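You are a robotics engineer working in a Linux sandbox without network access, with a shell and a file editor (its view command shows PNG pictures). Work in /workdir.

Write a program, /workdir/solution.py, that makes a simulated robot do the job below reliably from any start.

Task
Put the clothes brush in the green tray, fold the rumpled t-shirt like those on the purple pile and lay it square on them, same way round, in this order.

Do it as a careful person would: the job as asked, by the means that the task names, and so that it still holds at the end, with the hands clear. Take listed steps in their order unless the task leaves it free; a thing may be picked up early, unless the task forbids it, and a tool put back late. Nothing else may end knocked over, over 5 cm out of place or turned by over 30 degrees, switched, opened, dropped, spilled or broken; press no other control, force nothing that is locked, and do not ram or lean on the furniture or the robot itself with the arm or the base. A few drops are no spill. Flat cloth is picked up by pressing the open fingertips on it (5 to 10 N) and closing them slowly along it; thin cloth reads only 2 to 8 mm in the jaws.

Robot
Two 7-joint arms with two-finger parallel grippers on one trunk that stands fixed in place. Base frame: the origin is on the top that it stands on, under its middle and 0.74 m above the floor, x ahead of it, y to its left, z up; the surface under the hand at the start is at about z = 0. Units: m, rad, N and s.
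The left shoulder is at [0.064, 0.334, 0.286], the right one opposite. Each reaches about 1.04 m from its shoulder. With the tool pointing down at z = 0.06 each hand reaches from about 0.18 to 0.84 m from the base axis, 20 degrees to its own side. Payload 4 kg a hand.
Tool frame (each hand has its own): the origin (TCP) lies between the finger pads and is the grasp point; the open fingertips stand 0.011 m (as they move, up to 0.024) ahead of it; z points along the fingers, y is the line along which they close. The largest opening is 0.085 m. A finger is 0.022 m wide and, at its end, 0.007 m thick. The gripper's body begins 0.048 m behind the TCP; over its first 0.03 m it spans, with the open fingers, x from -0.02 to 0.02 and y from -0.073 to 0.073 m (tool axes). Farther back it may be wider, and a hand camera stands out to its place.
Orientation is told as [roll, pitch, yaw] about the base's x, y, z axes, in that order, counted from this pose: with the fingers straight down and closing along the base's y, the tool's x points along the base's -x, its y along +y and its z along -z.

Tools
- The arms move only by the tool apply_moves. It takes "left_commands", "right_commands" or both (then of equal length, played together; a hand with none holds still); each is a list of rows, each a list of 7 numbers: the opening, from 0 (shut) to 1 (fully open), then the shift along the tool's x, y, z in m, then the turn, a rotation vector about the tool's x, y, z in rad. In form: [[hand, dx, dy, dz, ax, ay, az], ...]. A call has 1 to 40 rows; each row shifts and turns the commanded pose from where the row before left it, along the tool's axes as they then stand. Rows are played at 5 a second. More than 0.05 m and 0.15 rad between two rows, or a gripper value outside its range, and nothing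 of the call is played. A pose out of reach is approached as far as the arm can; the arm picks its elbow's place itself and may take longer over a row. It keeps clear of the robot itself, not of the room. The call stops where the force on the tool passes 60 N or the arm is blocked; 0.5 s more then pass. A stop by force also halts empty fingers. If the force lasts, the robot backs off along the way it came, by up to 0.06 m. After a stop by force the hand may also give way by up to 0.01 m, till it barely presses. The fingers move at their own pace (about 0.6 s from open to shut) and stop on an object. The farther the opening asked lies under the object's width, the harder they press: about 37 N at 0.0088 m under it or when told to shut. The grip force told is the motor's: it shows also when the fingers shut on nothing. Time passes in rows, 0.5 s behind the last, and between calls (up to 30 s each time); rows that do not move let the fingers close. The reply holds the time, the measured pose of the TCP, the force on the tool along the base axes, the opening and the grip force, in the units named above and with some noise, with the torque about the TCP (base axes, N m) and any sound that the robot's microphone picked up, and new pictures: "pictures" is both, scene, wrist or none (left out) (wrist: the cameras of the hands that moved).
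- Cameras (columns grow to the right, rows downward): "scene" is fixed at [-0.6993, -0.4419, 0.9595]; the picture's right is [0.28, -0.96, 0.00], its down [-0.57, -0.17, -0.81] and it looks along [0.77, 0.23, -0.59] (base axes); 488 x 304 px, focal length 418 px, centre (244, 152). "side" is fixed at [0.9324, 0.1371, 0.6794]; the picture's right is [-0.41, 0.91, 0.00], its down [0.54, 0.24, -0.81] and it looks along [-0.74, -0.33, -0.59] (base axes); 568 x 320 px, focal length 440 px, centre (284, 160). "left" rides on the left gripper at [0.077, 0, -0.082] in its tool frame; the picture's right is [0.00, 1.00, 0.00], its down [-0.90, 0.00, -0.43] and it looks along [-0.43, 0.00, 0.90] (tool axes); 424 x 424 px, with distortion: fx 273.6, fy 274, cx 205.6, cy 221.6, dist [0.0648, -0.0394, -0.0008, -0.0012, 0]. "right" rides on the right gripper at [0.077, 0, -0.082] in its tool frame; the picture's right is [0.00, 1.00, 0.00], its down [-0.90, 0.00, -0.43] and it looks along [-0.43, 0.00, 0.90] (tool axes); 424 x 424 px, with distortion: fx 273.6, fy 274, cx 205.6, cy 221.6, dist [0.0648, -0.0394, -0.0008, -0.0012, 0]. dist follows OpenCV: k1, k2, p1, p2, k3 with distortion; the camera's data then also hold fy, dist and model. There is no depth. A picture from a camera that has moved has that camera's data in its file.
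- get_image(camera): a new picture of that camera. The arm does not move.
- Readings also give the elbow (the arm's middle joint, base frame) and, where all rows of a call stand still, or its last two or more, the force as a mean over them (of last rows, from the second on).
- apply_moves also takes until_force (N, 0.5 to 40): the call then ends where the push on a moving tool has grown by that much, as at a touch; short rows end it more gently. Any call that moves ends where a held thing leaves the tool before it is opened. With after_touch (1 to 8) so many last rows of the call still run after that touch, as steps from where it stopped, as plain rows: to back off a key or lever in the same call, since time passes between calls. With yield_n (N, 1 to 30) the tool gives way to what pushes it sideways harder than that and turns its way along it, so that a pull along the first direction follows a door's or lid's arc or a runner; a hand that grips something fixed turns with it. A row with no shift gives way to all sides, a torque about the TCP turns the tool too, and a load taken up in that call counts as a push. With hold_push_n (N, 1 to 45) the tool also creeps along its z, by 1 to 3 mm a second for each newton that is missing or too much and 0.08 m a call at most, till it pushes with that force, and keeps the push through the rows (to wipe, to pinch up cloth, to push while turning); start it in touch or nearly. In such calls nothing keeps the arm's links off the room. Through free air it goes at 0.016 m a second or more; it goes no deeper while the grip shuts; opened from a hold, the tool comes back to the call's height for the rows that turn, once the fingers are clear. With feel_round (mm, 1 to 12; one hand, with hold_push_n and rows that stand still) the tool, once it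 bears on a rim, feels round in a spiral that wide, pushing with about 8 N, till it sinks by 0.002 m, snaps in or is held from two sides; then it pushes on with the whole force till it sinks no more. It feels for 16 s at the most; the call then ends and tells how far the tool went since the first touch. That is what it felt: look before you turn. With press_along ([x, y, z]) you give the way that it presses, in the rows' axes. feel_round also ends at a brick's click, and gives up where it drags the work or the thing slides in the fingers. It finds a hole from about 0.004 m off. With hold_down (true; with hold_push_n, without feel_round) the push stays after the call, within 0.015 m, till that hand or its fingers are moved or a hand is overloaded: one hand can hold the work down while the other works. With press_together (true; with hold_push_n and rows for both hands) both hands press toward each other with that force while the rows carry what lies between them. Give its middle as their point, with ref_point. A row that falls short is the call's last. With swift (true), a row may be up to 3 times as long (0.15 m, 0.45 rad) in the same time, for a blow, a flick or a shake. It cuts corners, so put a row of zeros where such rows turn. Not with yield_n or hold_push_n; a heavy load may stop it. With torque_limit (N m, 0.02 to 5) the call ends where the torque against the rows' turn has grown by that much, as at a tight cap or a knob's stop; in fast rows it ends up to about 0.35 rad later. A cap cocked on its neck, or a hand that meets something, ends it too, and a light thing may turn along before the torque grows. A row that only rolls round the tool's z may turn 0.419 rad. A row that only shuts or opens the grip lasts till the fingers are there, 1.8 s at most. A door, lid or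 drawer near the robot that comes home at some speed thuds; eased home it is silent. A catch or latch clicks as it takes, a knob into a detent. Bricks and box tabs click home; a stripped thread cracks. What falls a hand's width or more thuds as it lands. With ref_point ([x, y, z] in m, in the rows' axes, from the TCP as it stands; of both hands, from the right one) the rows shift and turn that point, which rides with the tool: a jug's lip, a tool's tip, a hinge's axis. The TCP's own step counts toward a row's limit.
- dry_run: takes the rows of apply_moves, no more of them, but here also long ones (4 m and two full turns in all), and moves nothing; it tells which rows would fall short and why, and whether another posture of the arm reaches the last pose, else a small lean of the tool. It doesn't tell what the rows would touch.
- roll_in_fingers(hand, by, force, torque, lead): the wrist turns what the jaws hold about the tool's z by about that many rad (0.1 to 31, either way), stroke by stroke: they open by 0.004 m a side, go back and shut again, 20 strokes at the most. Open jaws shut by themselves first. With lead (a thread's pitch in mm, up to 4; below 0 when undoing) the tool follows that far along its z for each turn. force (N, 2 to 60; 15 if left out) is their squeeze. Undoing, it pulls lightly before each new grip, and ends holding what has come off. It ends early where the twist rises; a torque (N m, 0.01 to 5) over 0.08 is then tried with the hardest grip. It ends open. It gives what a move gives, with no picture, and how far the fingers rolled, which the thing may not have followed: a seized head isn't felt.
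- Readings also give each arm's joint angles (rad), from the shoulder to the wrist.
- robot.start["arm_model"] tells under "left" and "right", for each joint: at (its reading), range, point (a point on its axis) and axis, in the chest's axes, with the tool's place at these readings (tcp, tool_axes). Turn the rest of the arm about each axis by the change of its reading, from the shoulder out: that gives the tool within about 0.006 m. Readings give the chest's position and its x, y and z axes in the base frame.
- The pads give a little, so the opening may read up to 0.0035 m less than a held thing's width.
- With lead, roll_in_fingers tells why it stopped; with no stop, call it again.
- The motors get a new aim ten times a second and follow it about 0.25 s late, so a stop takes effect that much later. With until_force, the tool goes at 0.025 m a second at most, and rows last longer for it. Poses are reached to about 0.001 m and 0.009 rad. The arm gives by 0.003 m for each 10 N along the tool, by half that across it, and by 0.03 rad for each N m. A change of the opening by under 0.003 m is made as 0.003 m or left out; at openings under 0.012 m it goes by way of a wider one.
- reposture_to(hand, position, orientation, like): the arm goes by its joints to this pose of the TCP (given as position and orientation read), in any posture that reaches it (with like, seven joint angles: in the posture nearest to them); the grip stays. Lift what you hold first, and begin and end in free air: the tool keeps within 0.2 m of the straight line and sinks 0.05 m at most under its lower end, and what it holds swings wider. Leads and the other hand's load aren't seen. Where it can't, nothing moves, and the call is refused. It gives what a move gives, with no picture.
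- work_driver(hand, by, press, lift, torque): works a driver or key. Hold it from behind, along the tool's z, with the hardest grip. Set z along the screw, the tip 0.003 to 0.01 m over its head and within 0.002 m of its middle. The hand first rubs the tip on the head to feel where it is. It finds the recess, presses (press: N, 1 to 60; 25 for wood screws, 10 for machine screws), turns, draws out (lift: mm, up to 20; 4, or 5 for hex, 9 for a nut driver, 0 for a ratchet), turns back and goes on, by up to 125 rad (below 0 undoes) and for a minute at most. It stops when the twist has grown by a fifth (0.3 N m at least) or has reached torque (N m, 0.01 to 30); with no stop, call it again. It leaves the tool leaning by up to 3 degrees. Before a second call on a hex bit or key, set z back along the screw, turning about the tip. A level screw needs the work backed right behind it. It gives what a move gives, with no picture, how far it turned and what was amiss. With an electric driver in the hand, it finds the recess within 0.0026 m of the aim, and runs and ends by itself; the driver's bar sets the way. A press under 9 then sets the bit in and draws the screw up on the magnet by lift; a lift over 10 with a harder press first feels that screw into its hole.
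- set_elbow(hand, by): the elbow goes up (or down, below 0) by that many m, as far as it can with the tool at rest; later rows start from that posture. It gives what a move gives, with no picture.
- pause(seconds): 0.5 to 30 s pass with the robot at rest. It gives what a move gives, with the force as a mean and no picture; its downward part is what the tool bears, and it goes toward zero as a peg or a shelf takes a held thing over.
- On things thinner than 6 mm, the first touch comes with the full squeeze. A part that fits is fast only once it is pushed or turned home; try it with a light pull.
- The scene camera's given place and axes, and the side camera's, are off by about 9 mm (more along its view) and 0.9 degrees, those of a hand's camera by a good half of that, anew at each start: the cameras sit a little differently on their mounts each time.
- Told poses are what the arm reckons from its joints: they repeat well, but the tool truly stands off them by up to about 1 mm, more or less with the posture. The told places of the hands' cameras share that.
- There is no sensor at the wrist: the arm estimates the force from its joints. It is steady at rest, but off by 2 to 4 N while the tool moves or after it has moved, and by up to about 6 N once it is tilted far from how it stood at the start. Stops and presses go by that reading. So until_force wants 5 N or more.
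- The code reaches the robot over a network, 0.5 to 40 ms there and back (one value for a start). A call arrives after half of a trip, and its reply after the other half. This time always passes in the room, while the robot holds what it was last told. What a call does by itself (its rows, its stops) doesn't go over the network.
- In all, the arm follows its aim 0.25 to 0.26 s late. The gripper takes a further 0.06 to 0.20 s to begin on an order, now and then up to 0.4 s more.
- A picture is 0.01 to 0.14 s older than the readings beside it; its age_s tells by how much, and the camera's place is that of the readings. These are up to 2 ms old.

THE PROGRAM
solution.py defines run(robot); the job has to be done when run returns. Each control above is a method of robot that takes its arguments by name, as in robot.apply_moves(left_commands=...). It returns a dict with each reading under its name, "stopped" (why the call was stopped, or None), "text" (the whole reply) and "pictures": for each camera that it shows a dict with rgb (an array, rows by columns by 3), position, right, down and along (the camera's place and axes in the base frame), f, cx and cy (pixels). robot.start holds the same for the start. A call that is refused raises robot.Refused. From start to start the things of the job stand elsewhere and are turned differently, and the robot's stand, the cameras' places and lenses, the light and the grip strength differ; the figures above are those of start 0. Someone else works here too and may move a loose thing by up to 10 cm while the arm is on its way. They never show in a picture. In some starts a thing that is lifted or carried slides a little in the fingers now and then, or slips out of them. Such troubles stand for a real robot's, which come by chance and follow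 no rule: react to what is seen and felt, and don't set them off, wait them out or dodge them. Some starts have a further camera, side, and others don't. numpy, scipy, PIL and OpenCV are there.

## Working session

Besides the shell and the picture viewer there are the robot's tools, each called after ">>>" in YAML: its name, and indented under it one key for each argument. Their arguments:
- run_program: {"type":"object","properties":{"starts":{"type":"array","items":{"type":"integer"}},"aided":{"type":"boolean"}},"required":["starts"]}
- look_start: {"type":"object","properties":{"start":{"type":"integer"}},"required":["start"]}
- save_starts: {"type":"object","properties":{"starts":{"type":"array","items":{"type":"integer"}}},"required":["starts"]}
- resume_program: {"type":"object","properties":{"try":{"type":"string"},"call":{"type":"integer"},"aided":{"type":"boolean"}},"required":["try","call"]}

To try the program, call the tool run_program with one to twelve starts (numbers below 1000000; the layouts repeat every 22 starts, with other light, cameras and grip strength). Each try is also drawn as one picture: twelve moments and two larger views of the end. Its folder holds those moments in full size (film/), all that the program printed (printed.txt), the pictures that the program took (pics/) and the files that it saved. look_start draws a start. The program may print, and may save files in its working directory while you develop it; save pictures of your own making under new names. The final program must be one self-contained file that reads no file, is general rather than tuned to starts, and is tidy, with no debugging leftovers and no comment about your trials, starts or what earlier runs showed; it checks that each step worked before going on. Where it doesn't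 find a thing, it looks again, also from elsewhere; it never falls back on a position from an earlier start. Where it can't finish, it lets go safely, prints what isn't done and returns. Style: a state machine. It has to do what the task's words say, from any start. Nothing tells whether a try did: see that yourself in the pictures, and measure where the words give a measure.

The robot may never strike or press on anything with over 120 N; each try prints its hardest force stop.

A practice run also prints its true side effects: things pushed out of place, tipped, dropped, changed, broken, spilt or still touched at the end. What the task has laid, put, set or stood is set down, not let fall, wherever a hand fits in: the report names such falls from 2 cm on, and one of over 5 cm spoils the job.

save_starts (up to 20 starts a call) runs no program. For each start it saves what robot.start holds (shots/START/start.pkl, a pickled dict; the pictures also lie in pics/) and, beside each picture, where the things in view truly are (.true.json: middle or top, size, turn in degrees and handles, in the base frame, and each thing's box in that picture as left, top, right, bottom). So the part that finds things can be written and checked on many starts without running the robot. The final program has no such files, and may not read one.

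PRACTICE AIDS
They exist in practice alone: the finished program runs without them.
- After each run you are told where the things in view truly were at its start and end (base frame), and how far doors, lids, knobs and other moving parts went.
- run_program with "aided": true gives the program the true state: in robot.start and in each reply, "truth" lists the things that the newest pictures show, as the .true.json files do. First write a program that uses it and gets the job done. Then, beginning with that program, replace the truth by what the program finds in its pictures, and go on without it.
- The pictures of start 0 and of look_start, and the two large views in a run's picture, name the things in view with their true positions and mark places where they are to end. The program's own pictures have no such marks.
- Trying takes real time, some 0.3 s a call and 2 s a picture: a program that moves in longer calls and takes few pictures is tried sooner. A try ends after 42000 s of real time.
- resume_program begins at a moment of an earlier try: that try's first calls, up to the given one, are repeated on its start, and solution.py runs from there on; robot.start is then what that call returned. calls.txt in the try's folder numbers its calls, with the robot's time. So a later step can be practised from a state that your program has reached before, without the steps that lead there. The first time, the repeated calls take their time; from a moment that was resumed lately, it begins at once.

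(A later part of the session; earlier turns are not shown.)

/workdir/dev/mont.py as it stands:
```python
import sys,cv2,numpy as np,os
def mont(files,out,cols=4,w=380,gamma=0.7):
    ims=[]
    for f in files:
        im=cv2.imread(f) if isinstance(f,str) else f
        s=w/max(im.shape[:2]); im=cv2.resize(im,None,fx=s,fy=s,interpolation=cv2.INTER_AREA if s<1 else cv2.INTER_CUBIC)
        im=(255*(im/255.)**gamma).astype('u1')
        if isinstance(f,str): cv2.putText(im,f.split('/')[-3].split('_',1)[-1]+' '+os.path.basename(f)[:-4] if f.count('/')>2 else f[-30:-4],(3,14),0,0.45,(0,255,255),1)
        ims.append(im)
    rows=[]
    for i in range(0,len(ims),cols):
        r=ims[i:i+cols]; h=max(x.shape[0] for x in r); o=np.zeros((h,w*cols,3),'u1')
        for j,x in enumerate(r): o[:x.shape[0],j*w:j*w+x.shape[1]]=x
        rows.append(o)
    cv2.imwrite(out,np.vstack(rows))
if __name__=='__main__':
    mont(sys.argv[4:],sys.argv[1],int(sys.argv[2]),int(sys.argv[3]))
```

```bash
cd /workdir; cat dev/src/60_job.py
```

```text
# ----------------------------------------------------------------------------- the job

class Job:
    """The state machine. Each state is a method that does its step and returns the next state."""

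    STEPS = "put the brush in the green tray", "fold the t-shirt", "lay it on the pile"
    MAX_SETBACKS, MAX_PINCHES = 20, 60

    def __init__(self, robot):
        self.site = Site()
        self.arms = Arms(robot, self.site)
        self.eyes = Eyes(robot, self.arms)
        self.to_do = list(self.STEPS)
        self.fallback = self.survey
        self.surveys = self.setbacks = self.pinches = 0
        self.brush = self.brush_hand = self.brush_tilt = None
        self.expected = None  # points where the shirt should be
        self.held_at = []  # where the hands last let go of it
        self.laid, self.face = None, 0  # how they laid it out, and its upper side: 1 the front, -1 the back, 0 unknown
        self.cloth = self.lies = self.lie = self.ready = self.strip = self.strategy = None
        self.hangs, self.first_side, self.first_folds = [], 0, 0
        self.pile_print, self.pile_mask, self.over_pile, self.skew = None, None, False, 0.0

    def run(self):
        state = self.survey
        while state and self.setbacks <= self.MAX_SETBACKS:
            try:
                state = state()
            except (Setback, ValueError, IndexError) as setback:  # the last two: an outline that can't be measured
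                print(f"{state.__name__}: {setback}")
                self.setbacks += 1
                self.let_go()
                state = self.fallback
        self.let_go()
        try:
            self.arms.travel({})
        except Setback as setback:
            print(f"The arms stay where they are: {setback}")
        print("Not done: " + "; ".join(self.to_do) if self.to_do else "Done.")

    # ------------------------------------------------------------------------- finding things

    def survey(self):
        """Look all round, and find the table and the things on it."""
        self.fallback = self.survey
        views = self.eyes.survey((0.3, 0.37, 0.25)[self.surveys % 3])
        self.surveys += 1
        self.site.chart(views)
        within = self.site.within()
        pile, tray = pick_out_pile(views, within), find_tray(views, within)
        if pile is None or tray is None:
            raise Setback("the pile or the tray was not found")
        self.site.arrange(pile, tray)
        shirt, _ = self.shirt_in(views)
        self.expected, self.strategy = GRID[self.site.room > 0 if shirt is None else shirt], None
        if len(self.to_do) < 3:
            return self.inspect
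        self.brush = (find_brush(views, pile.mask(0.06), PILE_HEIGHT + BRUSH_HEIGHT)
                      or find_brush(views, self.site.within(-0.01), BRUSH_HEIGHT))
        if self.brush is None:
            raise Setback("the brush was not found")
        return self.take_brush

    def follow_moves(self, view):
        """Note it if this view shows the pile or the tray in a new place."""
        pile, tray = self.site.pile, self.site.tray
        labels = view.from_above(PILE_HEIGHT)
        if np.mean(labels[pile.mask(-0.015)] == TABLE) > 0.15 and np.mean(labels[pile.mask(0.03)] == UNSEEN) < 0.2:
            moved, misfit = find_pile([view], pile.centre)
            pile = moved if misfit < 0.009 else pile
        tray = find_tray([view], self.site.within()) or tray
        if abs(pile.centre - self.site.pile.centre) + abs(tray.centre - self.site.tray.centre) > 0.012:
            self.site.arrange(pile, tray)
            self.strategy = None

    def shirt_in(self, views):
        """The shirt's silhouette in these views (or None), and the labels that it was cut from."""
        labels = np.zeros(GRID.shape, np.uint8)
        for view in views:
            seen = np.where(view.shadow(self.site.pile, PILE_HEIGHT), UNSEEN, view.from_above(0.004))
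            labels = np.where(labels == UNSEEN, seen, labels)
        found = patches(solid((labels == PURPLE) & self.site.within(0.012)), 0.012)
        return (found[0] if found else None), labels

    def see_shirt(self):
        """Look until the whole shirt has been seen."""
        views, wanted = [], self.expected
        never_seen = self.site.room < 0.012
        for _ in range(3):
            views.append(self.eyes.look(wanted, unlike=views))
            self.follow_moves(views[-1])
            shirt, labels = self.shirt_in(views)
            blind = (labels == UNSEEN) & ~never_seen & (True if shirt is None else outside(shirt) < 0.012)
            if area(blind) < 2e-4:
                break
            wanted = GRID[blind]
        if shirt is None:
            self.fallback, self.over_pile = self.take_off if self.over_pile else self.survey, False
            raise Setback("the shirt was not found")
        self.over_pile = False
        self.cloth = Cloth(shirt, (outside(shirt) < -0.012) & np.isin(labels, (TABLE, ELSE)), labels == UNSEEN)
        self.expected = self.cloth.points
        return self.cloth

    def check_beneath(self, hand, mask, kinds, height, around):
        """Before going down: make sure that a thing is still where it was, and nothing else has come."""
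        labels = self.eyes.view(hand).from_above(height)
        near, distance = (np.abs(GRID - around) < 0.09) & (labels != UNSEEN), outside(mask)
        inside, beside = near & (distance < -0.008), near & (distance > 0.02) & (self.site.room > 0.03)
        if np.isin(labels[inside], (TABLE, FLOOR)).sum() > 0.4 * inside.sum() + 10 \
                or np.isin(labels[beside], kinds).sum() > 0.25 * beside.sum() + 20:
            raise Setback("something has been moved")

    # ------------------------------------------------------------------------- the brush

    def see_brush(self):
        """The brush from close by, and the height of its back."""
        views = []
        for height in (0.46, 0.66):
            views.insert(0, self.eyes.look(self.brush.corners(0.03 * height / 0.2), height, unlike=views))
            self.follow_moves(views[0])
            for top in (PILE_HEIGHT + BRUSH_HEIGHT, BRUSH_HEIGHT):
                within = self.site.within(-0.01) if top == BRUSH_HEIGHT else self.site.pile.mask(0.1)
                brush = find_brush(views, within, top)
                if brush and (top == BRUSH_HEIGHT or at(self.site.pile.mask(), brush.centre)):
                    self.brush = brush
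                    return brush, top
        self.fallback = self.survey
        raise Setback("the brush was not found")

    def brush_in_tray(self):
        return at(self.site.tray.mask(-0.002), self.brush.corners(-0.004)).all()

    def aim_at_brush(self, hand, top):
        """From just above it: the sideways shift that centres the fingers on the brush."""
        brush, seen = self.brush, self.eyes.view(hand).from_above(top)
        wood = np.isin(seen, WOODEN) & brush.mask(0.02)
        if area(wood) > 5e-4:
            shift = 1j * brush.along * np.median(cross(brush.along, GRID[wood] - brush.centre))
            if wood[replace(brush, centre=brush.centre + shift).mask(-0.006) & (seen != UNSEEN)].mean() > 0.7:
                return shift
        raise Setback("the brush has been moved")

    def take_brush(self):
        self.fallback = self.take_brush
        brush, top = self.see_brush()
        if self.brush_in_tray():
            return self.check_brush
        height = top - 0.009
        hand, self.brush_tilt, axes = plan_brush(self.site, brush, height)
        self.brush_hand = hand
        self.arms.travel({hand: (xyz(brush.centre, height + 0.1), axes)}, 0.072)
        self.arms.follow(self.arms.straight({hand: xyz(self.aim_at_brush(hand, top), -0.06)}, 0.03))
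        self.arms.play(self.arms.straight({hand: [0, 0, -0.04]}, 0.02), until_force=8)
        self.arms.set_fingers([hand], 0.022)
        self.arms.follow(self.arms.straight({hand: [0, 0, 0.24 - height]}))
        if not 0.028 < self.arms.width(hand) < 0.052:
            raise Setback("the brush is not in the fingers")
        return self.place_brush

    def place_brush(self):
        hand = self.brush_hand
        for _ in range(3):
            tray = self.site.tray
            cost, axes = plan_into_tray(self.site, hand, self.brush_tilt)
            if cost >= UNFIT:
                raise Setback("the tray is out of reach")
            self.arms.travel({hand: (xyz(tray.centre, 0.24), axes)})
            self.brush = replace(self.brush, centre=tray.centre)
            self.arms.follow(self.arms.straight({hand: [0, 0, -0.1]}))
            labels = self.eyes.view(hand).from_above(TRAY_HEIGHT / 2)
            if area((labels == GREEN) & ~tray.mask(0.018) & tray.mask(0.15)) < 5e-4 \
                    and area((labels == TABLE) & tray.mask(-0.018)) < 5e-4:
                break
            self.arms.rise([hand], 0.24)
            self.follow_moves(self.eyes.look(tray.corners(0.1)))
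        else:
            raise Setback("the tray was not found under the brush")
        self.arms.follow(self.arms.straight({hand: [0, 0, -0.08]}, 0.025))
        self.arms.play(self.arms.straight({hand: [0, 0, -0.038]}, 0.02), until_force=5)
        self.arms.set_fingers([hand], 0.062)
        self.arms.rise([hand])
        return self.check_brush

    def check_brush(self):
        self.see_brush()
        if not self.brush_in_tray():
            raise Setback("the brush is not in the tray")
        return self.inspect

    # ------------------------------------------------------------------------- handling cloth

    def pinch(self, plan, thick=False, opening=0.04):
        """Go to a plan's first points, press the fingertips on the cloth there, and close them."""
        if plan.cost >= UNFIT:
            raise Setback("the shirt cannot be reached for this step")
        arms, low = self.arms, plan.part(1)
        self.pinches, self.laid, self.face = self.pinches + 1, None, 0
        arms.travel(plan.part(0), opening)
        for hand, (position, _) in low.items():
            if position[2] < PILE_HEIGHT:
                self.check_beneath(hand, self.cloth.mask, (PURPLE, GREEN), 0.015 if thick else 0.005, flat(position))
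        last = 0.04 if thick else 0.03
        arms.trace({hand: ([position + [0, 0, last]], [axes]) for hand, (position, axes) in low.items()}, 0.035)
        if thick:
            arms.play(arms.straight(dict.fromkeys(low, [0, 0, -last]), rows=2), until_force=8)
        else:
            arms.follow({hand: (position + np.outer([0.016, 0.007, 0], [0, 0, 1]), [axes] * 3)
                         for hand, (position, axes) in low.items()})
        self.stroke(low, 0.0, 0.002)
        self.check_grip(low)

    def stroke(self, hands, opening, rise):
        """Move the fingers slowly along the cloth to this opening, while the hands rise so far."""
        self.arms.follow(self.arms.straight(dict.fromkeys(hands, [0, 0, rise]), rows=5),
                         {hand: np.linspace(self.arms.opening[hand], opening, 6)[1:] for hand in hands})

    def check_grip(self, hands):
        if not all(self.arms.holds(hand) for hand in hands):
            raise Setback("the cloth is not in the fingers")

    def carry(self, paths, step):
        self.arms.trace(paths, step)
        self.check_grip(paths)

    def release(self, plan):
        """Let go, stroke the pinched pleat out forwards, and take the hands away."""
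        arms, hands = self.arms, list(plan.paths)
        self.held_at = [flat(arms.pose[hand][0]) for hand in hands]
        arms.set_fingers(hands, 0.024)
        arms.trace(plan.part(slice(-2, -1)), 0.016)
        arms.trace({hand: ([positions[-2] + [0, 0, 0.04], positions[-1]], axes[-2:])
                    for hand, (positions, axes) in plan.paths.items()}, 0.045)

    def lay(self, plan, thick=False, stretch=0.0):
        """Hang the shirt up and lay it out; two hands first pull it taut, by `stretch` at most."""
        arms, top = self.arms, LIFT_ROWS + 1
        self.pinch(plan, thick)
        self.expected = plan.lands
        if len(plan.paths) == 2:
            slack = (0.045 + stretch / 2) * np.clip((np.arange(len(plan.paths["left"][0])) - 1) / LIFT_ROWS, 0, 1)
            self.carry(plan.widened(-slack).part(slice(2, top + 1)), 0.07)
            line = flat(plan.paths["left"][0][top] - plan.paths["right"][0][top])
            pull = xyz(unit(line) * (0.045 + stretch) / 2, 0)
            arms.play(arms.straight({"left": pull, "right": -pull}, 0.0025), until_force=5)
            self.check_grip(HANDS)
            plan = plan.widened(abs(flat(arms.pose["left"][0] - arms.pose["right"][0])) - abs(line) - 0.008)
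        else:
            self.carry(plan.part(slice(2, top + 1)), 0.08)
        self.carry(plan.part(slice(top, -2)), 0.055)
        self.release(plan)

    def let_go(self):
        """Set down what the hands hold on a free part of the table, open them and lift them clear."""
        arms = self.arms
        for attempt in (self.carry_aside, self.set_down, lambda: arms.set_fingers(HANDS, 0.06),
                        lambda: arms.rise(HANDS, 0.2)):
            try:
                attempt()
            except Setback as setback:
                print(f"letting go: {setback}")

    def carry_aside(self):
        """If a hand is up with a load, take it to where the table is free."""
        arms = self.arms
        loaded = [hand for hand in HANDS if arms.holds(hand) and arms.pose[hand][0][2] > 0.095]
        if not loaded:
            return
        hand = min(loaded, key=lambda hand: abs(abs(flat(arms.pose[hand][0]) - BASE[hand]) - 0.45))
        arms.set_fingers([OTHER[hand]], 0.06)
        (position, axes), places = arms.pose[hand], GRID[::4, ::4][self.site.room[::4, ::4] > 0]
        if len(self.to_do) == 3:  # the brush stays level
            turned = turn_about(2, np.angle((places - BASE[hand]) / (flat(position) - BASE[hand]))) @ axes
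        else:
            turned = tool_axes(np.angle(places - BASE[hand]))
        best = np.argmin(at(self.site.ease[hand] + ramp(self.site.room, 0.2, 0.1), places)
                         + sum(posture(hand, xyz(places, height), turned)[1] for height in (0.03, 0.3))
                         + np.abs(places - flat(position)))
        place = places[best]
        arms.travel({hand: (xyz(place, 0.3), turned[best])})
        self.expected, self.held_at = Box(place, 1, 0.3, 0.3).corners(), []
        if len(self.to_do) == 3:
            self.brush = replace(self.brush, centre=place)

    def set_down(self):
        arms = self.arms
        loaded = [hand for hand in HANDS if arms.holds(hand)]
        for height, options in ((0.14, {}), (0.027, {"until_force": 6})):
            drops = {hand: arms.pose[hand][0][2] - arms.lowest(hand, height) for hand in loaded}
            if min(drops.values(), default=0) > 0.012:
                arms.play(arms.straight({hand: [0, 0, -drop] for hand, drop in drops.items()}, 0.03), **options)

    # ------------------------------------------------------------------------- spreading the shirt

    def inspect(self):
        """See how the shirt lies, and choose what to do with it."""
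        self.fallback = self.inspect
        self.to_do = list(self.STEPS[1:])
        cloth = self.see_shirt()
        self.ready = {side: lie for side in (1, -1) if (lie := cloth.ready_side(side))}
        if not self.planner().has_room():
            print("No room was found to fold the shirt in.")
            return self.survey if self.surveys < 3 else None
        if self.pinches > self.MAX_PINCHES:
            print("The shirt could not be got to lie flat.")
            return None
        return self.fold_first if self.ready and self.first_folds < 3 else self.make_out

    def make_out(self):
        """Find the shirt's parts in its silhouette, or else from how it was laid."""
        cloth, self.first_folds = self.cloth, 0
        plain, misfit = fit_lie(cloth.mask, creased=False)
        self.lies = [cloth.trunk_lie(MIDDLE, plain.spread(MIDDLE), plain.turn)]
        if not (misfit < 0.024 and cloth.is_flat(self.lies[0], 1) and cloth.is_flat(self.lies[0], -1)):
            creased, creased_misfit = fit_lie(cloth.mask, creased=True)
            lie, misfit = (creased, creased_misfit) if creased_misfit < 0.8 * misfit else (plain, misfit)
            self.lies = [lie] if misfit < 0.016 else []
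            if self.laid and area(cloth.mask) > 0.7 * area(OFF_SHIRT < 0):
                self.lies.insert(int(misfit < 0.012), cloth.trunk_lie(MIDDLE, self.laid.spread(MIDDLE), self.laid.turn))
        if self.lies:
            return self.spread
        return self.open_strip if len(self.held_at) == 1 else self.draw_out

    def planner(self):
        self.strategy = self.strategy or Strategy(self.site)
        return self.strategy

    def draw_out(self):
        """Lift the shirt by the corner farthest from where it was last held, and lay it out long."""
        cloth, held, self.hangs = self.cloth, self.held_at or [self.cloth.middle], []
        far = {tip: off_segment(tip, held[0], held[-1]) for tip in cloth.tips()}
        grips = [replace(cloth.tip_grip(tip), doubt=30 * (max(far.values()) - far[tip])) for tip in far]
        plan = plan_draw_out(self.site, cloth.middle, grips)
        if plan.cost >= UNFIT:
            inner = GRID[outside(cloth.mask) < -0.012]
            ease = np.min([at(self.site.ease[hand], inner) for hand in HANDS], 0)
            plan = plan_draw_out(self.site, cloth.middle, [Grip(inner[ease.argmin()], 1)])
        self.lay(plan, thick=True)
        return self.inspect

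    def open_strip(self):
        """Take a strip by both its ends, so that it unrolls."""
        tips = self.cloth.tips()
        ends = max(((a, b) for a in tips for b in tips), key=lambda pair: abs(pair[0] - pair[1]))
        if abs(ends[0] - ends[1]) < NECK.imag:
            return self.draw_out
        plan = plan_open_strip(self.site, self.cloth, [self.cloth.tip_grip(tip) for tip in ends])
        if plan.cost >= UNFIT:
            return self.draw_out
        self.lay(plan, stretch=0.07)
        return self.inspect

    def spread(self):
        """Take the shirt by two known parts, and lay it out flat, in the end face up."""
        for self.lie in self.lies:
            face = self.cloth.face(self.lie) or self.face
            hang, plan = self.planner().plan_hang(self.cloth, self.lie, face, self.hangs)
            if plan.cost < UNFIT:
                self.hangs.append(hang)
                self.lay(plan, stretch=0.004 if Strategy.kind(hang) == ("hem", "hem") else 0.015)
                self.laid, turned_over = self.strategy.outcome(hang, plan.lay)
                self.face = -face if turned_over else face
                return self.inspect
        return self.draw_out

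    # ------------------------------------------------------------------------- folding

    def start_over(self, reason):
        print(f"Spreading the shirt again: {reason}")
        self.held_at = []
        return self.inspect

    def fold_first(self):
        """Hang the shirt from one side's crease, and lay it with that side beneath where it can be stacked from."""
        self.first_side, plan = self.planner().plan_first_fold(self.cloth, self.ready)
        if plan.cost >= 1.5 * HARDEST_FOLD:
            if len(self.ready) == 2:
                self.strategy.learn(self.ready[1], plan.cost)
            return self.make_out
        self.first_folds += 1
        self.pinch(plan)
        self.expected = plan.lands
        self.carry(plan.part(slice(2, -7)), 0.045)
        self.carry(plan.part(slice(-7, -2)), 0.03)
        self.release(plan)
        return self.check_first

    def check_first(self):
        self.fallback = self.check_first
        cloth = self.see_shirt()
        self.lie = cloth.ready_side(-self.first_side)
        if not self.lie or not cloth.is_folded(self.lie, self.first_side):
            return self.start_over("the first side fold is off")
        return self.fold_second

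    def fold_second(self):
        """Fold the other side under, where the shirt lies."""
        grips = self.cloth.crease_grips(self.lie, -self.first_side, last=True)
        plan = plan_second_fold(self.site, grips["foot"].point, grips["yoke"].point, -self.first_side)
        if plan.cost >= UNFIT:
            return self.start_over("the second side cannot be reached")
        self.pinch(plan)
        self.carry(plan.part(slice(2, -2)), 0.03)
        self.release(plan)
        return self.check_strip

    def check_strip(self):
        self.fallback = self.check_strip
        self.strip = self.see_shirt().neat_strip(1j * self.lie.turn)
        return self.stack if self.strip else self.start_over("the side folds are off")

    # ------------------------------------------------------------------------- stacking

    def see_pile(self):
        """Find the pile from close by. Its print gives its middle line, as its side faces mislead the outline."""
        views = []
        for height in (0.5, 0.6):
            views.insert(0, self.eyes.look(self.site.pile.corners(0.03), height, unlike=views))
            pile, misfit = find_pile(views, self.site.pile.centre)
            self.pile_print = print_on(pile, merged(views, PILE_HEIGHT))
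            if misfit < 0.007 and self.pile_print is not None:
                aside = cross(pile.along, self.pile_print - pile.centre) - EMBLEM_ASIDE
                self.site.arrange(replace(pile, centre=pile.centre + 1j * pile.along * aside), self.site.tray)
                self.pile_mask = stack_in(views[0], pile) & pile.mask(0.03)
                return
        self.fallback = self.survey
        raise Setback("the pile was not found")

    def holds_all_layers(self):
        return min(map(self.arms.width, HANDS)) > 0.0042

    def stack(self):
        """Lift the strip by its cross fold, and lay it on the pile."""
        self.see_pile()
        strip = self.strip
        plan = plan_stack(self.site, strip.centre + strip.along * (strip.length / 2 - CHEST), strip.along, self.skew)
        if plan.cost >= UNFIT:
            return self.start_over("the folded shirt cannot be reached")
        self.pinch(plan, opening=0.052)
        if not self.holds_all_layers():
            self.stroke(HANDS, 0.06, -0.0035)
            self.stroke(HANDS, 0.0, 0.002)
        if not self.holds_all_layers():
            raise Setback("only the top of the folded shirt is in the fingers")
        self.over_pile = True
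        self.carry(plan.part(slice(2, -2)), 0.035)
        self.release(plan)
        self.to_do = list(self.STEPS[2:])
        return self.pat_down

    def pat_down(self):
        """Press the shirt lightly, so that its layers settle."""
        self.fallback, arms, plan = self.check_stack, self.arms, plan_pats(self.site)
        if plan.cost < HARDEST_FOLD:
            arms.travel(plan.part(0), 0.07)
            for hand, poses in plan.part(slice(1, -2)).items():
                for position, axes in zip(*poses):
                    arms.trace({hand: ([position + [0, 0, 0.04]], [axes])})
                    arms.play(arms.straight({hand: [0, 0, -0.046]}, rows=2), until_force=6)
                    arms.rise([hand], position[2] + 0.04)
            arms.rise(plan.paths, 0.2)
        return self.check_stack

    def untidiness(self, view):
        """The worst fault of the stacked shirt, as a share of what is allowed."""
        pile = self.site.pile
        stack, emblem = stack_in(view, pile), print_on(pile, view.from_above(PILE_HEIGHT + 0.024))
        if emblem is None:
            return np.inf
        beyond = np.sort(outside(pile.mask()) * (stack & (outside(self.pile_mask) > 0.004)), axis=None)[-5]
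        width = np.ptp(np.quantile(cross(pile.along, GRID[stack]), [0.001, 0.999]))
        shift = (emblem - self.pile_print) / pile.along
        return max(beyond / 0.015, abs(width - PILE_WIDTH) / 0.025, abs(collar_aside(view, pile)) / 0.023,
                   abs(shift.real) / 0.035, abs(shift.imag) / 0.023)

    def check_stack(self):
        """Do it again if the shirt lies untidily, or, early in the job, if it is only just tidy enough."""
        self.fallback = self.check_stack
        view = self.eyes.look(self.site.pile.corners(0.03), 0.5)
        if self.untidiness(view) < (0.8 if self.pinches < self.MAX_PINCHES / 3 else 1):
            self.to_do = []
            return None
        print("The shirt does not lie neatly on the pile.")
        self.skew = np.clip(self.skew + 0.4 * collar_aside(view, self.site.pile) / CHEST, -0.07, 0.07)
        return self.take_off if self.pinches < self.MAX_PINCHES - 15 else None

    def take_off(self):
        """Lift the shirt off the pile by its middle, to fold it again."""
        self.fallback, pile = self.inspect, self.site.pile
        grips = [Grip(pile.centre - 0.03 * pile.along, pile.along * turn, PILE_HEIGHT + 0.004) for turn in (1, 1j)]
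        self.over_pile, self.expected = True, GRID[self.site.room > 0.1]
        self.lay(plan_draw_out(self.site, pile.centre, grips), thick=True)
        return self.inspect


def run(robot):
    Job(robot).run()
```

```bash
cd /workdir; F=""; for s in 220 221 224 227 228 230 231 237 238 239; do F="$F $(ls runs/040_start$s/p_*after.png | tail -1)"; done; python3 dev/mont.py tmp/m040.png 5 380 $F; echo $F; cat runs/040_start220/printed.txt | tail -20
```

```text
runs/040_start220/p_09_after.png runs/040_start221/p_21_after.png runs/040_start224/p_16_after.png runs/040_start227/p_08_after.png runs/040_start228/p_19_after.png runs/040_start230/p_10_after.png runs/040_start231/p_09_after.png runs/040_start237/p_10_after.png runs/040_start238/p_07_after.png runs/040_start239/p_17_after.png
```

View /workdir/tmp/m040.png

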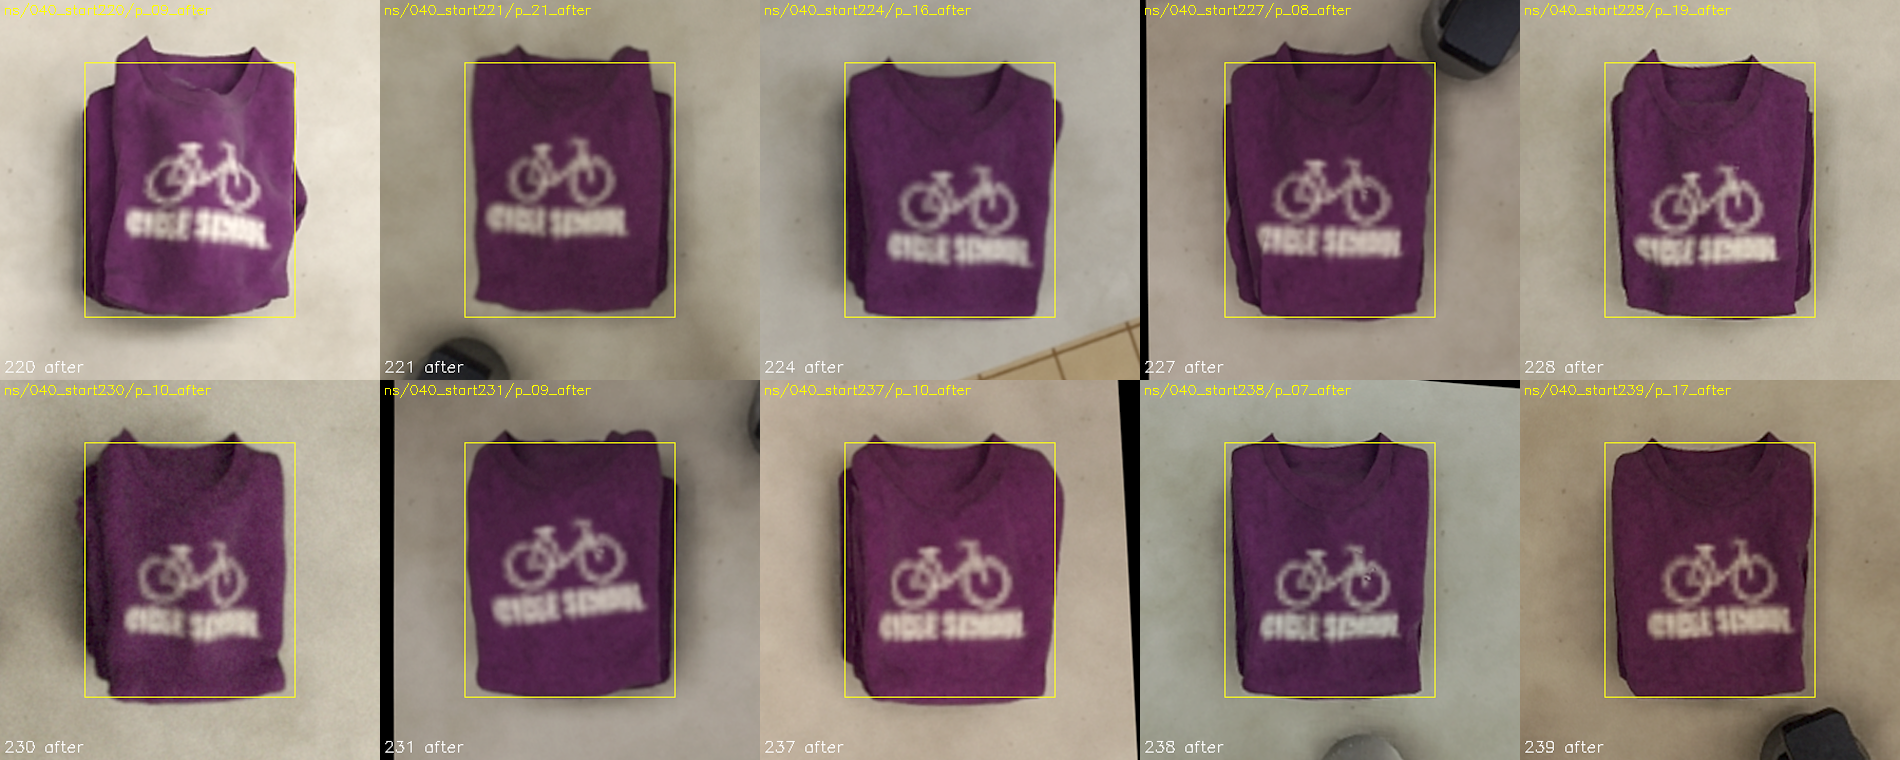

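```bash
cd /workdir; ls runs/040_start220/film runs/040_start220/pics | tail -40; cat runs/040_start236/log.txt | cut -c1-200 | tail -120
```

```text
146_left.json
146_left.png
147_right.json
147_right.png
162_left.json
162_left.png
166_left.json
166_left.png
167_right.json
167_right.png
182_left.json
182_left.png
187_left.json
187_left.png
188_right.json
188_right.png
203_left.json
203_left.png
208_left.json
208_left.png
209_right.json
209_right.png
224_left.json
224_left.png
229_left.json
229_left.png
230_right.json
230_right.png
243_left.json
243_left.png
246_left.json
246_left.png
251_left.json
251_left.png
252_right.json
252_right.png
280_left.json
280_left.png
281_side.json
281_side.png
   t1075.7 r3 repost r [0.507 -0.502 0.349] dq 0.04 
   t1078.3 r2 repost r [0.632 -0.171 0.133] dq 0.02 
   t1081.9 r2 repost l [0.486 0.020 0.133] dq 0.02 
   t1083.0 +1.1 r1 n1 l [0.486 0.020 0.133] F[-1 0 0] w40.5 dq[0.0 -0.0 0.0] r [0.632 -0.171 0.133] F[0 -2 2] w39.9 dq[0.0 -0.0 0.0]  
   t1084.3 +1.3 r1 n3 l [0.485 0.020 0.052] F[-1 -0 1] w40.5 dq[0.0 -0.0 0.0] r [0.632 -0.172 0.053] F[1 -2 2] w39.9 dq[0.0 -0.0 0.0]  
   t1085.4 +1.1 r5 n3 l [0.486 0.020 0.025] F[-1 1 6] w40.5 dq[0.0 -0.0 0.0] r [0.632 -0.172 0.025] F[1 0 4] w39.9 dq[0.0 -0.0 0.0]  
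   t1093.4 +8.0 r81 n5 l [0.486 0.019 0.027] F[0 -0 3] w4.8 dq[0.0 -0.0 0.0] r [0.632 -0.171 0.027] F[1 1 4] w3.3 dq[0.0 -0.0 0.0]  
   t1095.4 +2.0 r19 n7 swift l [0.453 -0.045 0.459] F[-2 0 0] w4.5 dq[0.0 0.0 -0.0] r [0.566 -0.191 0.457] F[-1 -0 0] w3.3 dq[0.0 -0.1 0.0]  
   t1098.3 +2.9 r24 n12 until l [0.435 -0.021 0.458] F[1 -0 -1] w4.5 dq[0.0 -0.0 -0.0] r [0.585 -0.215 0.456] F[-1 -0 1] w3.3 dq[0.0 -0.1 0.0]  
   t1102.9 +4.6 r41 n16 swift l [0.212 -0.125 0.034] F[-1 0 1] w4.5 dq[0.0 -0.0 0.0] r [0.323 -0.334 0.034] F[2 -1 2] w3.3 dq[0.0 -0.1 0.1]  
   t1104.8 +1.9 r14 n1 l [0.212 -0.125 0.034] F[-1 0 0] w24.3 dq[0.0 -0.0 0.0] r [0.323 -0.335 0.033] F[2 -0 1] w24.0 dq[0.0 -0.1 0.1]  
   t1105.7 +0.9 r6 n2 l [0.186 -0.138 0.038] F[-1 1 -0] w24.3 dq[0.0 0.0 -0.0] r [0.297 -0.348 0.038] F[-0 1 1] w24.3 dq[0.0 -0.0 0.0]  
   t1107.1 +1.4 r7 n4 l [0.185 -0.139 0.148] F[-1 -0 -0] w24.3 dq[0.0 -0.0 0.0] r [0.321 -0.349 0.147] F[-1 1 1] w24.0 dq[0.0 -0.1 0.0]  
== inspect t 1107.1
   t1110.9 r4 repost r [0.222 -0.583 0.460] dq 0.02 
   t1114.0 r2 repost l [0.275 -0.043 0.559] dq 0.01 
   t1115.2 +1.2 r1 n1 l [0.274 -0.043 0.559] F[-1 -1 -1] w85.2 dq[0.0 -0.0 -0.0]  
shirt area 0.1262 box 0.446 x 0.394 print 0.0055 views 1 (0.397,-0.169)
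== make_out t 1115.2
  fit False 21.2
  fit True 13.3
== spread t 1115.2
  plan left (0.517,0.011) -> (0.593,-0.192) lean 0.00 max 0.29 end 0.20 cost 6.91
  plan right (0.606,-0.222) -> (0.431,-0.419) lean 0.00 max 0.54 end 0.21 cost 6.91
picture 24 spread_hehe 6.9
   t1121.9 r4 repost r [0.606 -0.223 0.133] dq 0.02 
   t1124.8 r2 repost l [0.517 0.011 0.133] dq 0.02 
   t1125.9 +1.1 r1 n1 l [0.516 0.011 0.133] F[-1 -1 -1] w40.8 dq[-0.0 0.0 -0.0] r [0.606 -0.223 0.133] F[-1 -2 1] w39.9 dq[-0.0 0.0 -0.0]  
   t1127.2 +1.3 r1 n3 l [0.517 0.011 0.052] F[-1 -1 0] w40.5 dq[-0.0 0.0 -0.0] r [0.606 -0.222 0.053] F[-1 0 -0] w39.9 dq[-0.0 0.0 -0.0]  
   t1128.3 +1.1 r5 n3 l [0.517 0.011 0.025] F[-1 1 4] w40.8 dq[-0.0 0.0 -0.0] r [0.606 -0.222 0.025] F[-2 -0 5] w40.5 dq[-0.0 0.0 -0.0]  
   t1130.8 +2.5 r24 n5 l [0.518 0.011 0.027] F[-1 -0 3] w3.6 dq[-0.0 0.0 -0.0] r [0.607 -0.221 0.027] F[-1 1 5] w2.7 dq[-0.0 0.0 -0.0]  
   t1133.7 +2.9 r52 n8 swift l [0.437 -0.027 0.502] F[-1 -1 -0] w3.6 dq[0.1 -0.2 0.1] r [0.519 -0.246 0.501] F[-0 -1 1] w2.7 dq[-0.1 0.2 -0.1]  
   t1136.5 +2.8 r45 n10 until l [0.428 -0.006 0.502] F[-0 -3 -0] w3.6 dq[0.1 -0.2 0.1] r [0.526 -0.266 0.501] F[-4 2 1] w2.7 dq[-0.1 0.2 -0.1]  stopped in row 10 (right hand): the force on the tool ch
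   t1142.1 +5.6 r57 n24 swift l [0.587 -0.196 0.031] F[-3 -2 1] w3.3 dq[0.1 -0.3 0.3] r [0.435 -0.413 0.034] F[0 2 1] w2.7 dq[-0.1 0.1 -0.1]  
   t1143.7 +1.6 r13 n1 l [0.590 -0.195 0.034] F[-2 -1 -1] w24.3 dq[0.1 -0.3 0.3] r [0.434 -0.414 0.034] F[-0 -0 1] w23.7 dq[-0.1 0.1 -0.1]  
   t1144.8 +1.1 r7 n2 l [0.613 -0.212 0.037] F[-1 1 -1] w24.3 dq[0.1 -0.3 0.3] r [0.458 -0.432 0.038] F[-0 0 2] w23.7 dq[-0.1 0.1 -0.1]  
   t1146.5 +1.7 r6 n5 l [0.610 -0.181 0.150] F[-2 0 0] w24.3 dq[0.1 -0.3 0.3] r [0.447 -0.411 0.148] F[0 -1 1] w23.7 dq[-0.1 0.1 -0.1]  
== inspect t 1146.5
   t1149.4 r2 repost r [0.222 -0.582 0.460] dq 0.02 
   t1155.5 r4 repost l [0.190 -0.049 0.553] dq 0.16 
   t1156.9 +1.4 r1 n1 l [0.190 -0.048 0.553] F[0 -0 -1] w85.2 dq[0.2 -0.2 0.0]  
shirt area 0.1360 box 0.431 x 0.415 print 0.0055 views 1 (0.380,-0.194)
== fold_first t 1156.9
  plan left (0.207,-0.155) -> (0.311,0.215) lean 0.00 max 0.40 end 0.20 cost 3.38
  plan right (0.482,-0.371) -> (0.311,-0.143) lean 0.00 max 0.40 end 0.20 cost 3.38
picture 25 fold_first 3.4
   t1162.6 r3 repost r [0.483 -0.371 0.133] dq 0.01 
   t1165.3 r2 repost l [0.207 -0.156 0.132] dq 0.01 
   t1166.9 +1.6 r1 n1 l [0.207 -0.156 0.133] F[-0 -1 1] w39.6 dq[0.0 -0.0 0.0] r [0.482 -0.371 0.133] F[-1 -2 1] w40.8 dq[-0.0 0.0 -0.0]  
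   t1168.1 +1.2 r1 n3 l [0.207 -0.155 0.052] F[-1 0 1] w39.6 dq[0.0 -0.0 0.0] r [0.483 -0.371 0.053] F[0 -1 -0] w40.8 dq[-0.0 -0.0 0.0]  
   t1169.2 +1.1 r5 n3 l [0.207 -0.156 0.025] F[-2 -1 4] w39.9 dq[0.0 -0.0 0.0] r [0.482 -0.371 0.025] F[-1 -2 8] w40.8 dq[0.0 -0.0 0.0]  
   t1176.6 +7.4 r77 n5 l [0.208 -0.156 0.027] F[-0 -0 4] w5.1 dq[0.0 -0.0 0.0] r [0.483 -0.372 0.028] F[0 -2 8] w6.0 dq[-0.0 -0.0 0.0]  
   t1184.5 +7.9 r62 n33 l [0.493 0.216 0.171] F[-1 0 0] w3.3 dq[0.0 -0.0 0.0] r [0.492 -0.143 0.171] F[-0 0 1] w3.3 dq[0.1 -0.1 0.1]  
   t1186.8 +2.3 r32 n9 l [0.312 0.215 0.033] F[-1 -1 1] w3.3 dq[0.1 -0.1 0.1] r [0.310 -0.143 0.033] F[2 0 1] w3.3 dq[0.0 -0.0 0.0]  
   t1188.7 +1.9 r32 n1 l [0.311 0.215 0.032] F[-1 0 2] w24.3 dq[0.1 -0.1 0.1] r [0.311 -0.143 0.033] F[0 -1 1] w24.3 dq[0.0 -0.0 0.0]  
   t1189.8 +1.1 r21 n3 l [0.287 0.216 0.036] F[-0 -1 -0] w24.3 dq[0.1 -0.1 0.1] r [0.281 -0.143 0.036] F[2 -0 0] w24.3 dq[0.0 -0.0 0.0]  
   t1191.2 +1.4 r16 n4 l [0.303 0.215 0.146] F[-1 1 -1] w24.3 dq[0.1 -0.1 0.0] r [0.303 -0.144 0.147] F[0 -2 1] w24.3 dq[0.0 -0.1 0.0]  
== check_first t 1191.2
   t1197.8 r5 repost r [0.222 -0.583 0.460] dq 0.02 
   t1202.0 r3 repost l [0.333 0.144 0.559] dq 0.03 
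   t1203.2 +1.2 r1 n1 l [0.333 0.144 0.559] F[-1 0 -1] w85.2 dq[0.0 -0.0 -0.0]  
shirt area 0.1050 box 0.440 x 0.324 print 0.0047 views 1 (0.404,0.046)
picture 26 bad
Spreading the shirt again: the first side fold is off
== inspect t 1203.2
   t1204.2 +1.0 r1 n1 l [0.333 0.144 0.559] F[-1 0 -1] w85.2 dq[0.0 -0.0 -0.0]  
shirt area 0.1049 box 0.440 x 0.324 print 0.0047 views 1 (0.404,0.046)
== make_out t 1204.2
  fit False 29.3
  fit True 4.8
== spread t 1204.2
  plan left (0.574,0.152) -> (0.648,-0.251) lean 0.00 max 0.53 end 0.45 cost 8.76
  plan right (0.486,-0.142) -> (0.357,-0.348) lean 0.00 max 0.44 end 0.26 cost 8.76
picture 27 spread_slhe 8.8
   t1207.8 r3 repost r [0.459 -0.452 0.320] dq 0.01 
   t1210.3 r2 repost r [0.486 -0.141 0.133] dq 0.02 
   t1215.3 r4 repost l [0.574 0.152 0.133] dq 0.03 
   t1216.7 +1.4 r1 n1 l [0.574 0.152 0.132] F[-0 0 0] w40.5 dq[0.0 -0.0 0.0] r [0.486 -0.141 0.133] F[1 -2 1] w40.5 dq[-0.0 0.0 -0.0]  
   t1217.9 +1.2 r1 n3 l [0.574 0.152 0.053] F[-0 0 0] w40.5 dq[0.0 -0.0 0.0] r [0.486 -0.141 0.053] F[1 -1 2] w40.5 dq[-0.0 0.0 -0.0]  
   t1219.0 +1.1 r11 n3 l [0.575 0.152 0.025] F[-2 1 4] w40.5 dq[0.0 -0.0 0.0] r [0.486 -0.141 0.025] F[0 -2 6] w40.5 dq[-0.0 0.0 -0.0]  
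   t1226.5 +7.5 r145 n5 l [0.575 0.152 0.027] F[-1 -1 3] w3.6 dq[0.0 -0.0 0.0] r [0.487 -0.141 0.027] F[1 -1 5] w4.8 dq[-0.0 0.0 -0.0]  
   t1228.8 +2.3 r21 n9 swift l [0.501 0.150 0.544] F[-1 1 -0] w3.6 dq[0.0 -0.1 0.0] r [0.428 -0.099 0.546] F[-1 1 1] w4.8 dq[-0.1 0.2 -0.0]  
   t1231.8 +3.0 r24 n12 until l [0.510 0.179 0.543] F[-2 -2 -0] w3.6 dq[0.0 -0.0 0.0] r [0.419 -0.129 0.546] F[2 -0 -0] w4.8 dq[-0.1 0.2 -0.0]  
   t1237.8 +6.0 r73 n23 swift l [0.647 -0.251 0.034] F[-1 -0 1] w3.3 dq[0.0 -0.1 0.2] r [0.358 -0.348 0.036] F[0 0 1] w4.8 dq[0.1 -0.2 0.2]  
   t1239.7 +1.9 r19 n1 l [0.647 -0.251 0.034] F[-0 -0 0] w24.3 dq[0.0 -0.1 0.2] r [0.357 -0.349 0.035] F[0 -1 1] w23.7 dq[0.1 -0.2 0.2]  
   t1240.6 +0.9 r9 n2 l [0.656 -0.279 0.037] F[-2 1 -1] w24.3 dq[0.0 -0.1 0.1] r [0.366 -0.378 0.039] F[-1 -0 0] w23.7 dq[0.1 -0.2 0.2]  
   t1242.1 +1.5 r5 n4 l [0.634 -0.227 0.146] F[-1 -2 -0] w24.3 dq[0.1 -0.3 0.3] r [0.370 -0.355 0.149] F[0 0 1] w23.7 dq[0.2 -0.2 0.1]  
== inspect t 1242.1
   t1246.3 r3 repost r [0.222 -0.582 0.460] dq 0.02 
   t1255.2 r6 repost l [0.245 -0.025 0.553] dq 0.02 
   t1256.3 +1.1 r1 n1 l [0.245 -0.025 0.553] F[-0 -0 1] w85.2 dq[0.0 -0.0 0.0]  
shirt area 0.1483 box 0.490 x 0.434 print 0.0056 views 1 (0.442,-0.150)
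== fold_first t 1256.3
  plan left (0.525,-0.000) -> (0.311,0.216) lean 0.00 max 0.40 end 0.20 cost 3.48
  plan right (0.232,-0.195) -> (0.304,-0.141) lean 0.26 max 0.65 end 0.26 cost 3.48
picture 28 fold_first 3.5
   t1267.8 r8 repost l [0.525 -0.000 0.133] dq 0.04 
   t1272.8 r4 repost r [0.258 -0.176 0.135] dq 0.03 
   t1274.1 +1.3 r1 n1 l [0.525 -0.000 0.133] F[-2 0 1] w39.9 dq[0.0 -0.0 0.0] r [0.258 -0.176 0.135] F[-1 1 -0] w40.8 dq[-0.0 0.0 -0.0]  
   t1275.3 +1.2 r1 n3 l [0.525 0.000 0.053] F[-2 0 0] w39.9 dq[0.0 -0.0 0.0] r [0.234 -0.193 0.055] F[0 0 1] w40.8 dq[-0.0 0.0 -0.0]  
   t1276.5 +1.2 r5 n3 l [0.525 -0.001 0.025] F[-2 0 4] w39.9 dq[0.0 -0.0 0.0] r [0.234 -0.193 0.026] F[0 1 5] w40.8 dq[-0.0 0.0 -0.0]  
   t1279.8 +3.3 r38 n5 l [0.526 -0.001 0.027] F[-1 -1 3] w3.6 dq[0.0 -0.0 0.0] r [0.235 -0.193 0.028] F[1 -0 5] w3.6 dq[-0.0 0.0 -0.0]  
   t1286.8 +7.0 r116 n32 l [0.492 0.216 0.172] F[-0 0 1] w3.6 dq[-0.1 0.1 -0.1] r [0.485 -0.141 0.173] F[-1 -0 1] w3.3 dq[-0.1 0.1 -0.1]  
   t1289.1 +2.3 r26 n9 l [0.311 0.215 0.034] F[-0 -1 0] w3.6 dq[-0.0 0.1 -0.1] r [0.303 -0.141 0.036] F[-1 -1 3] w3.3 dq[-0.1 0.1 -0.1]  
   t1290.2 +1.1 r10 n1 l [0.311 0.215 0.033] F[-1 -1 1] w23.7 dq[-0.0 0.1 -0.1] r [0.303 -0.141 0.035] F[-1 -1 2] w24.3 dq[-0.1 0.1 -0.1]  
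   t1291.4 +1.2 r9 n3 l [0.287 0.215 0.036] F[-1 -0 0] w23.7 dq[-0.0 0.1 -0.0] r [0.274 -0.141 0.039] F[-0 -1 2] w24.3 dq[-0.1 0.1 -0.1]  
   t1292.9 +1.5 r7 n4 l [0.303 0.216 0.147] F[-1 -0 -0] w23.7 dq[-0.1 0.1 -0.0] r [0.273 -0.112 0.150] F[-0 -0 2] w24.3 dq[-0.2 0.2 -0.1]  
== check_first t 1292.9
   t1295.9 r2 repost r [0.397 -0.370 0.301] dq 0.09 
   t1299.0 r2 repost r [0.222 -0.583 0.460] dq 0.02 
   t1303.5 r3 repost l [0.333 0.143 0.559] dq 0.01 
   t1304.6 +1.1 r1 n1 l [0.333 0.143 0.559] F[-0 0 -1] w85.2 dq[-0.0 0.0 -0.0]  
shirt area 0.1091 box 0.442 x 0.330 print 0.0050 views 1 (0.415,0.053)
picture 29 bad
Spreading the shirt again: the first side fold is off
== inspect t 1304.6
dev cap
   t1305.9 +1.3 r1 n1 l [0.333 0.143 0.559] F[-0 -0 -1] w60.3 dq[-0.0 0.0 -0.0] r [0.223 -0.583 0.460] F[-1 0 1] w60.3 dq[-0.0 0.0 0.0]  
   t1310.8 r3 repost l [0.222 0.583 0.460] dq 0.03 
Not done: fold the t-shirt; lay it on the pile
```

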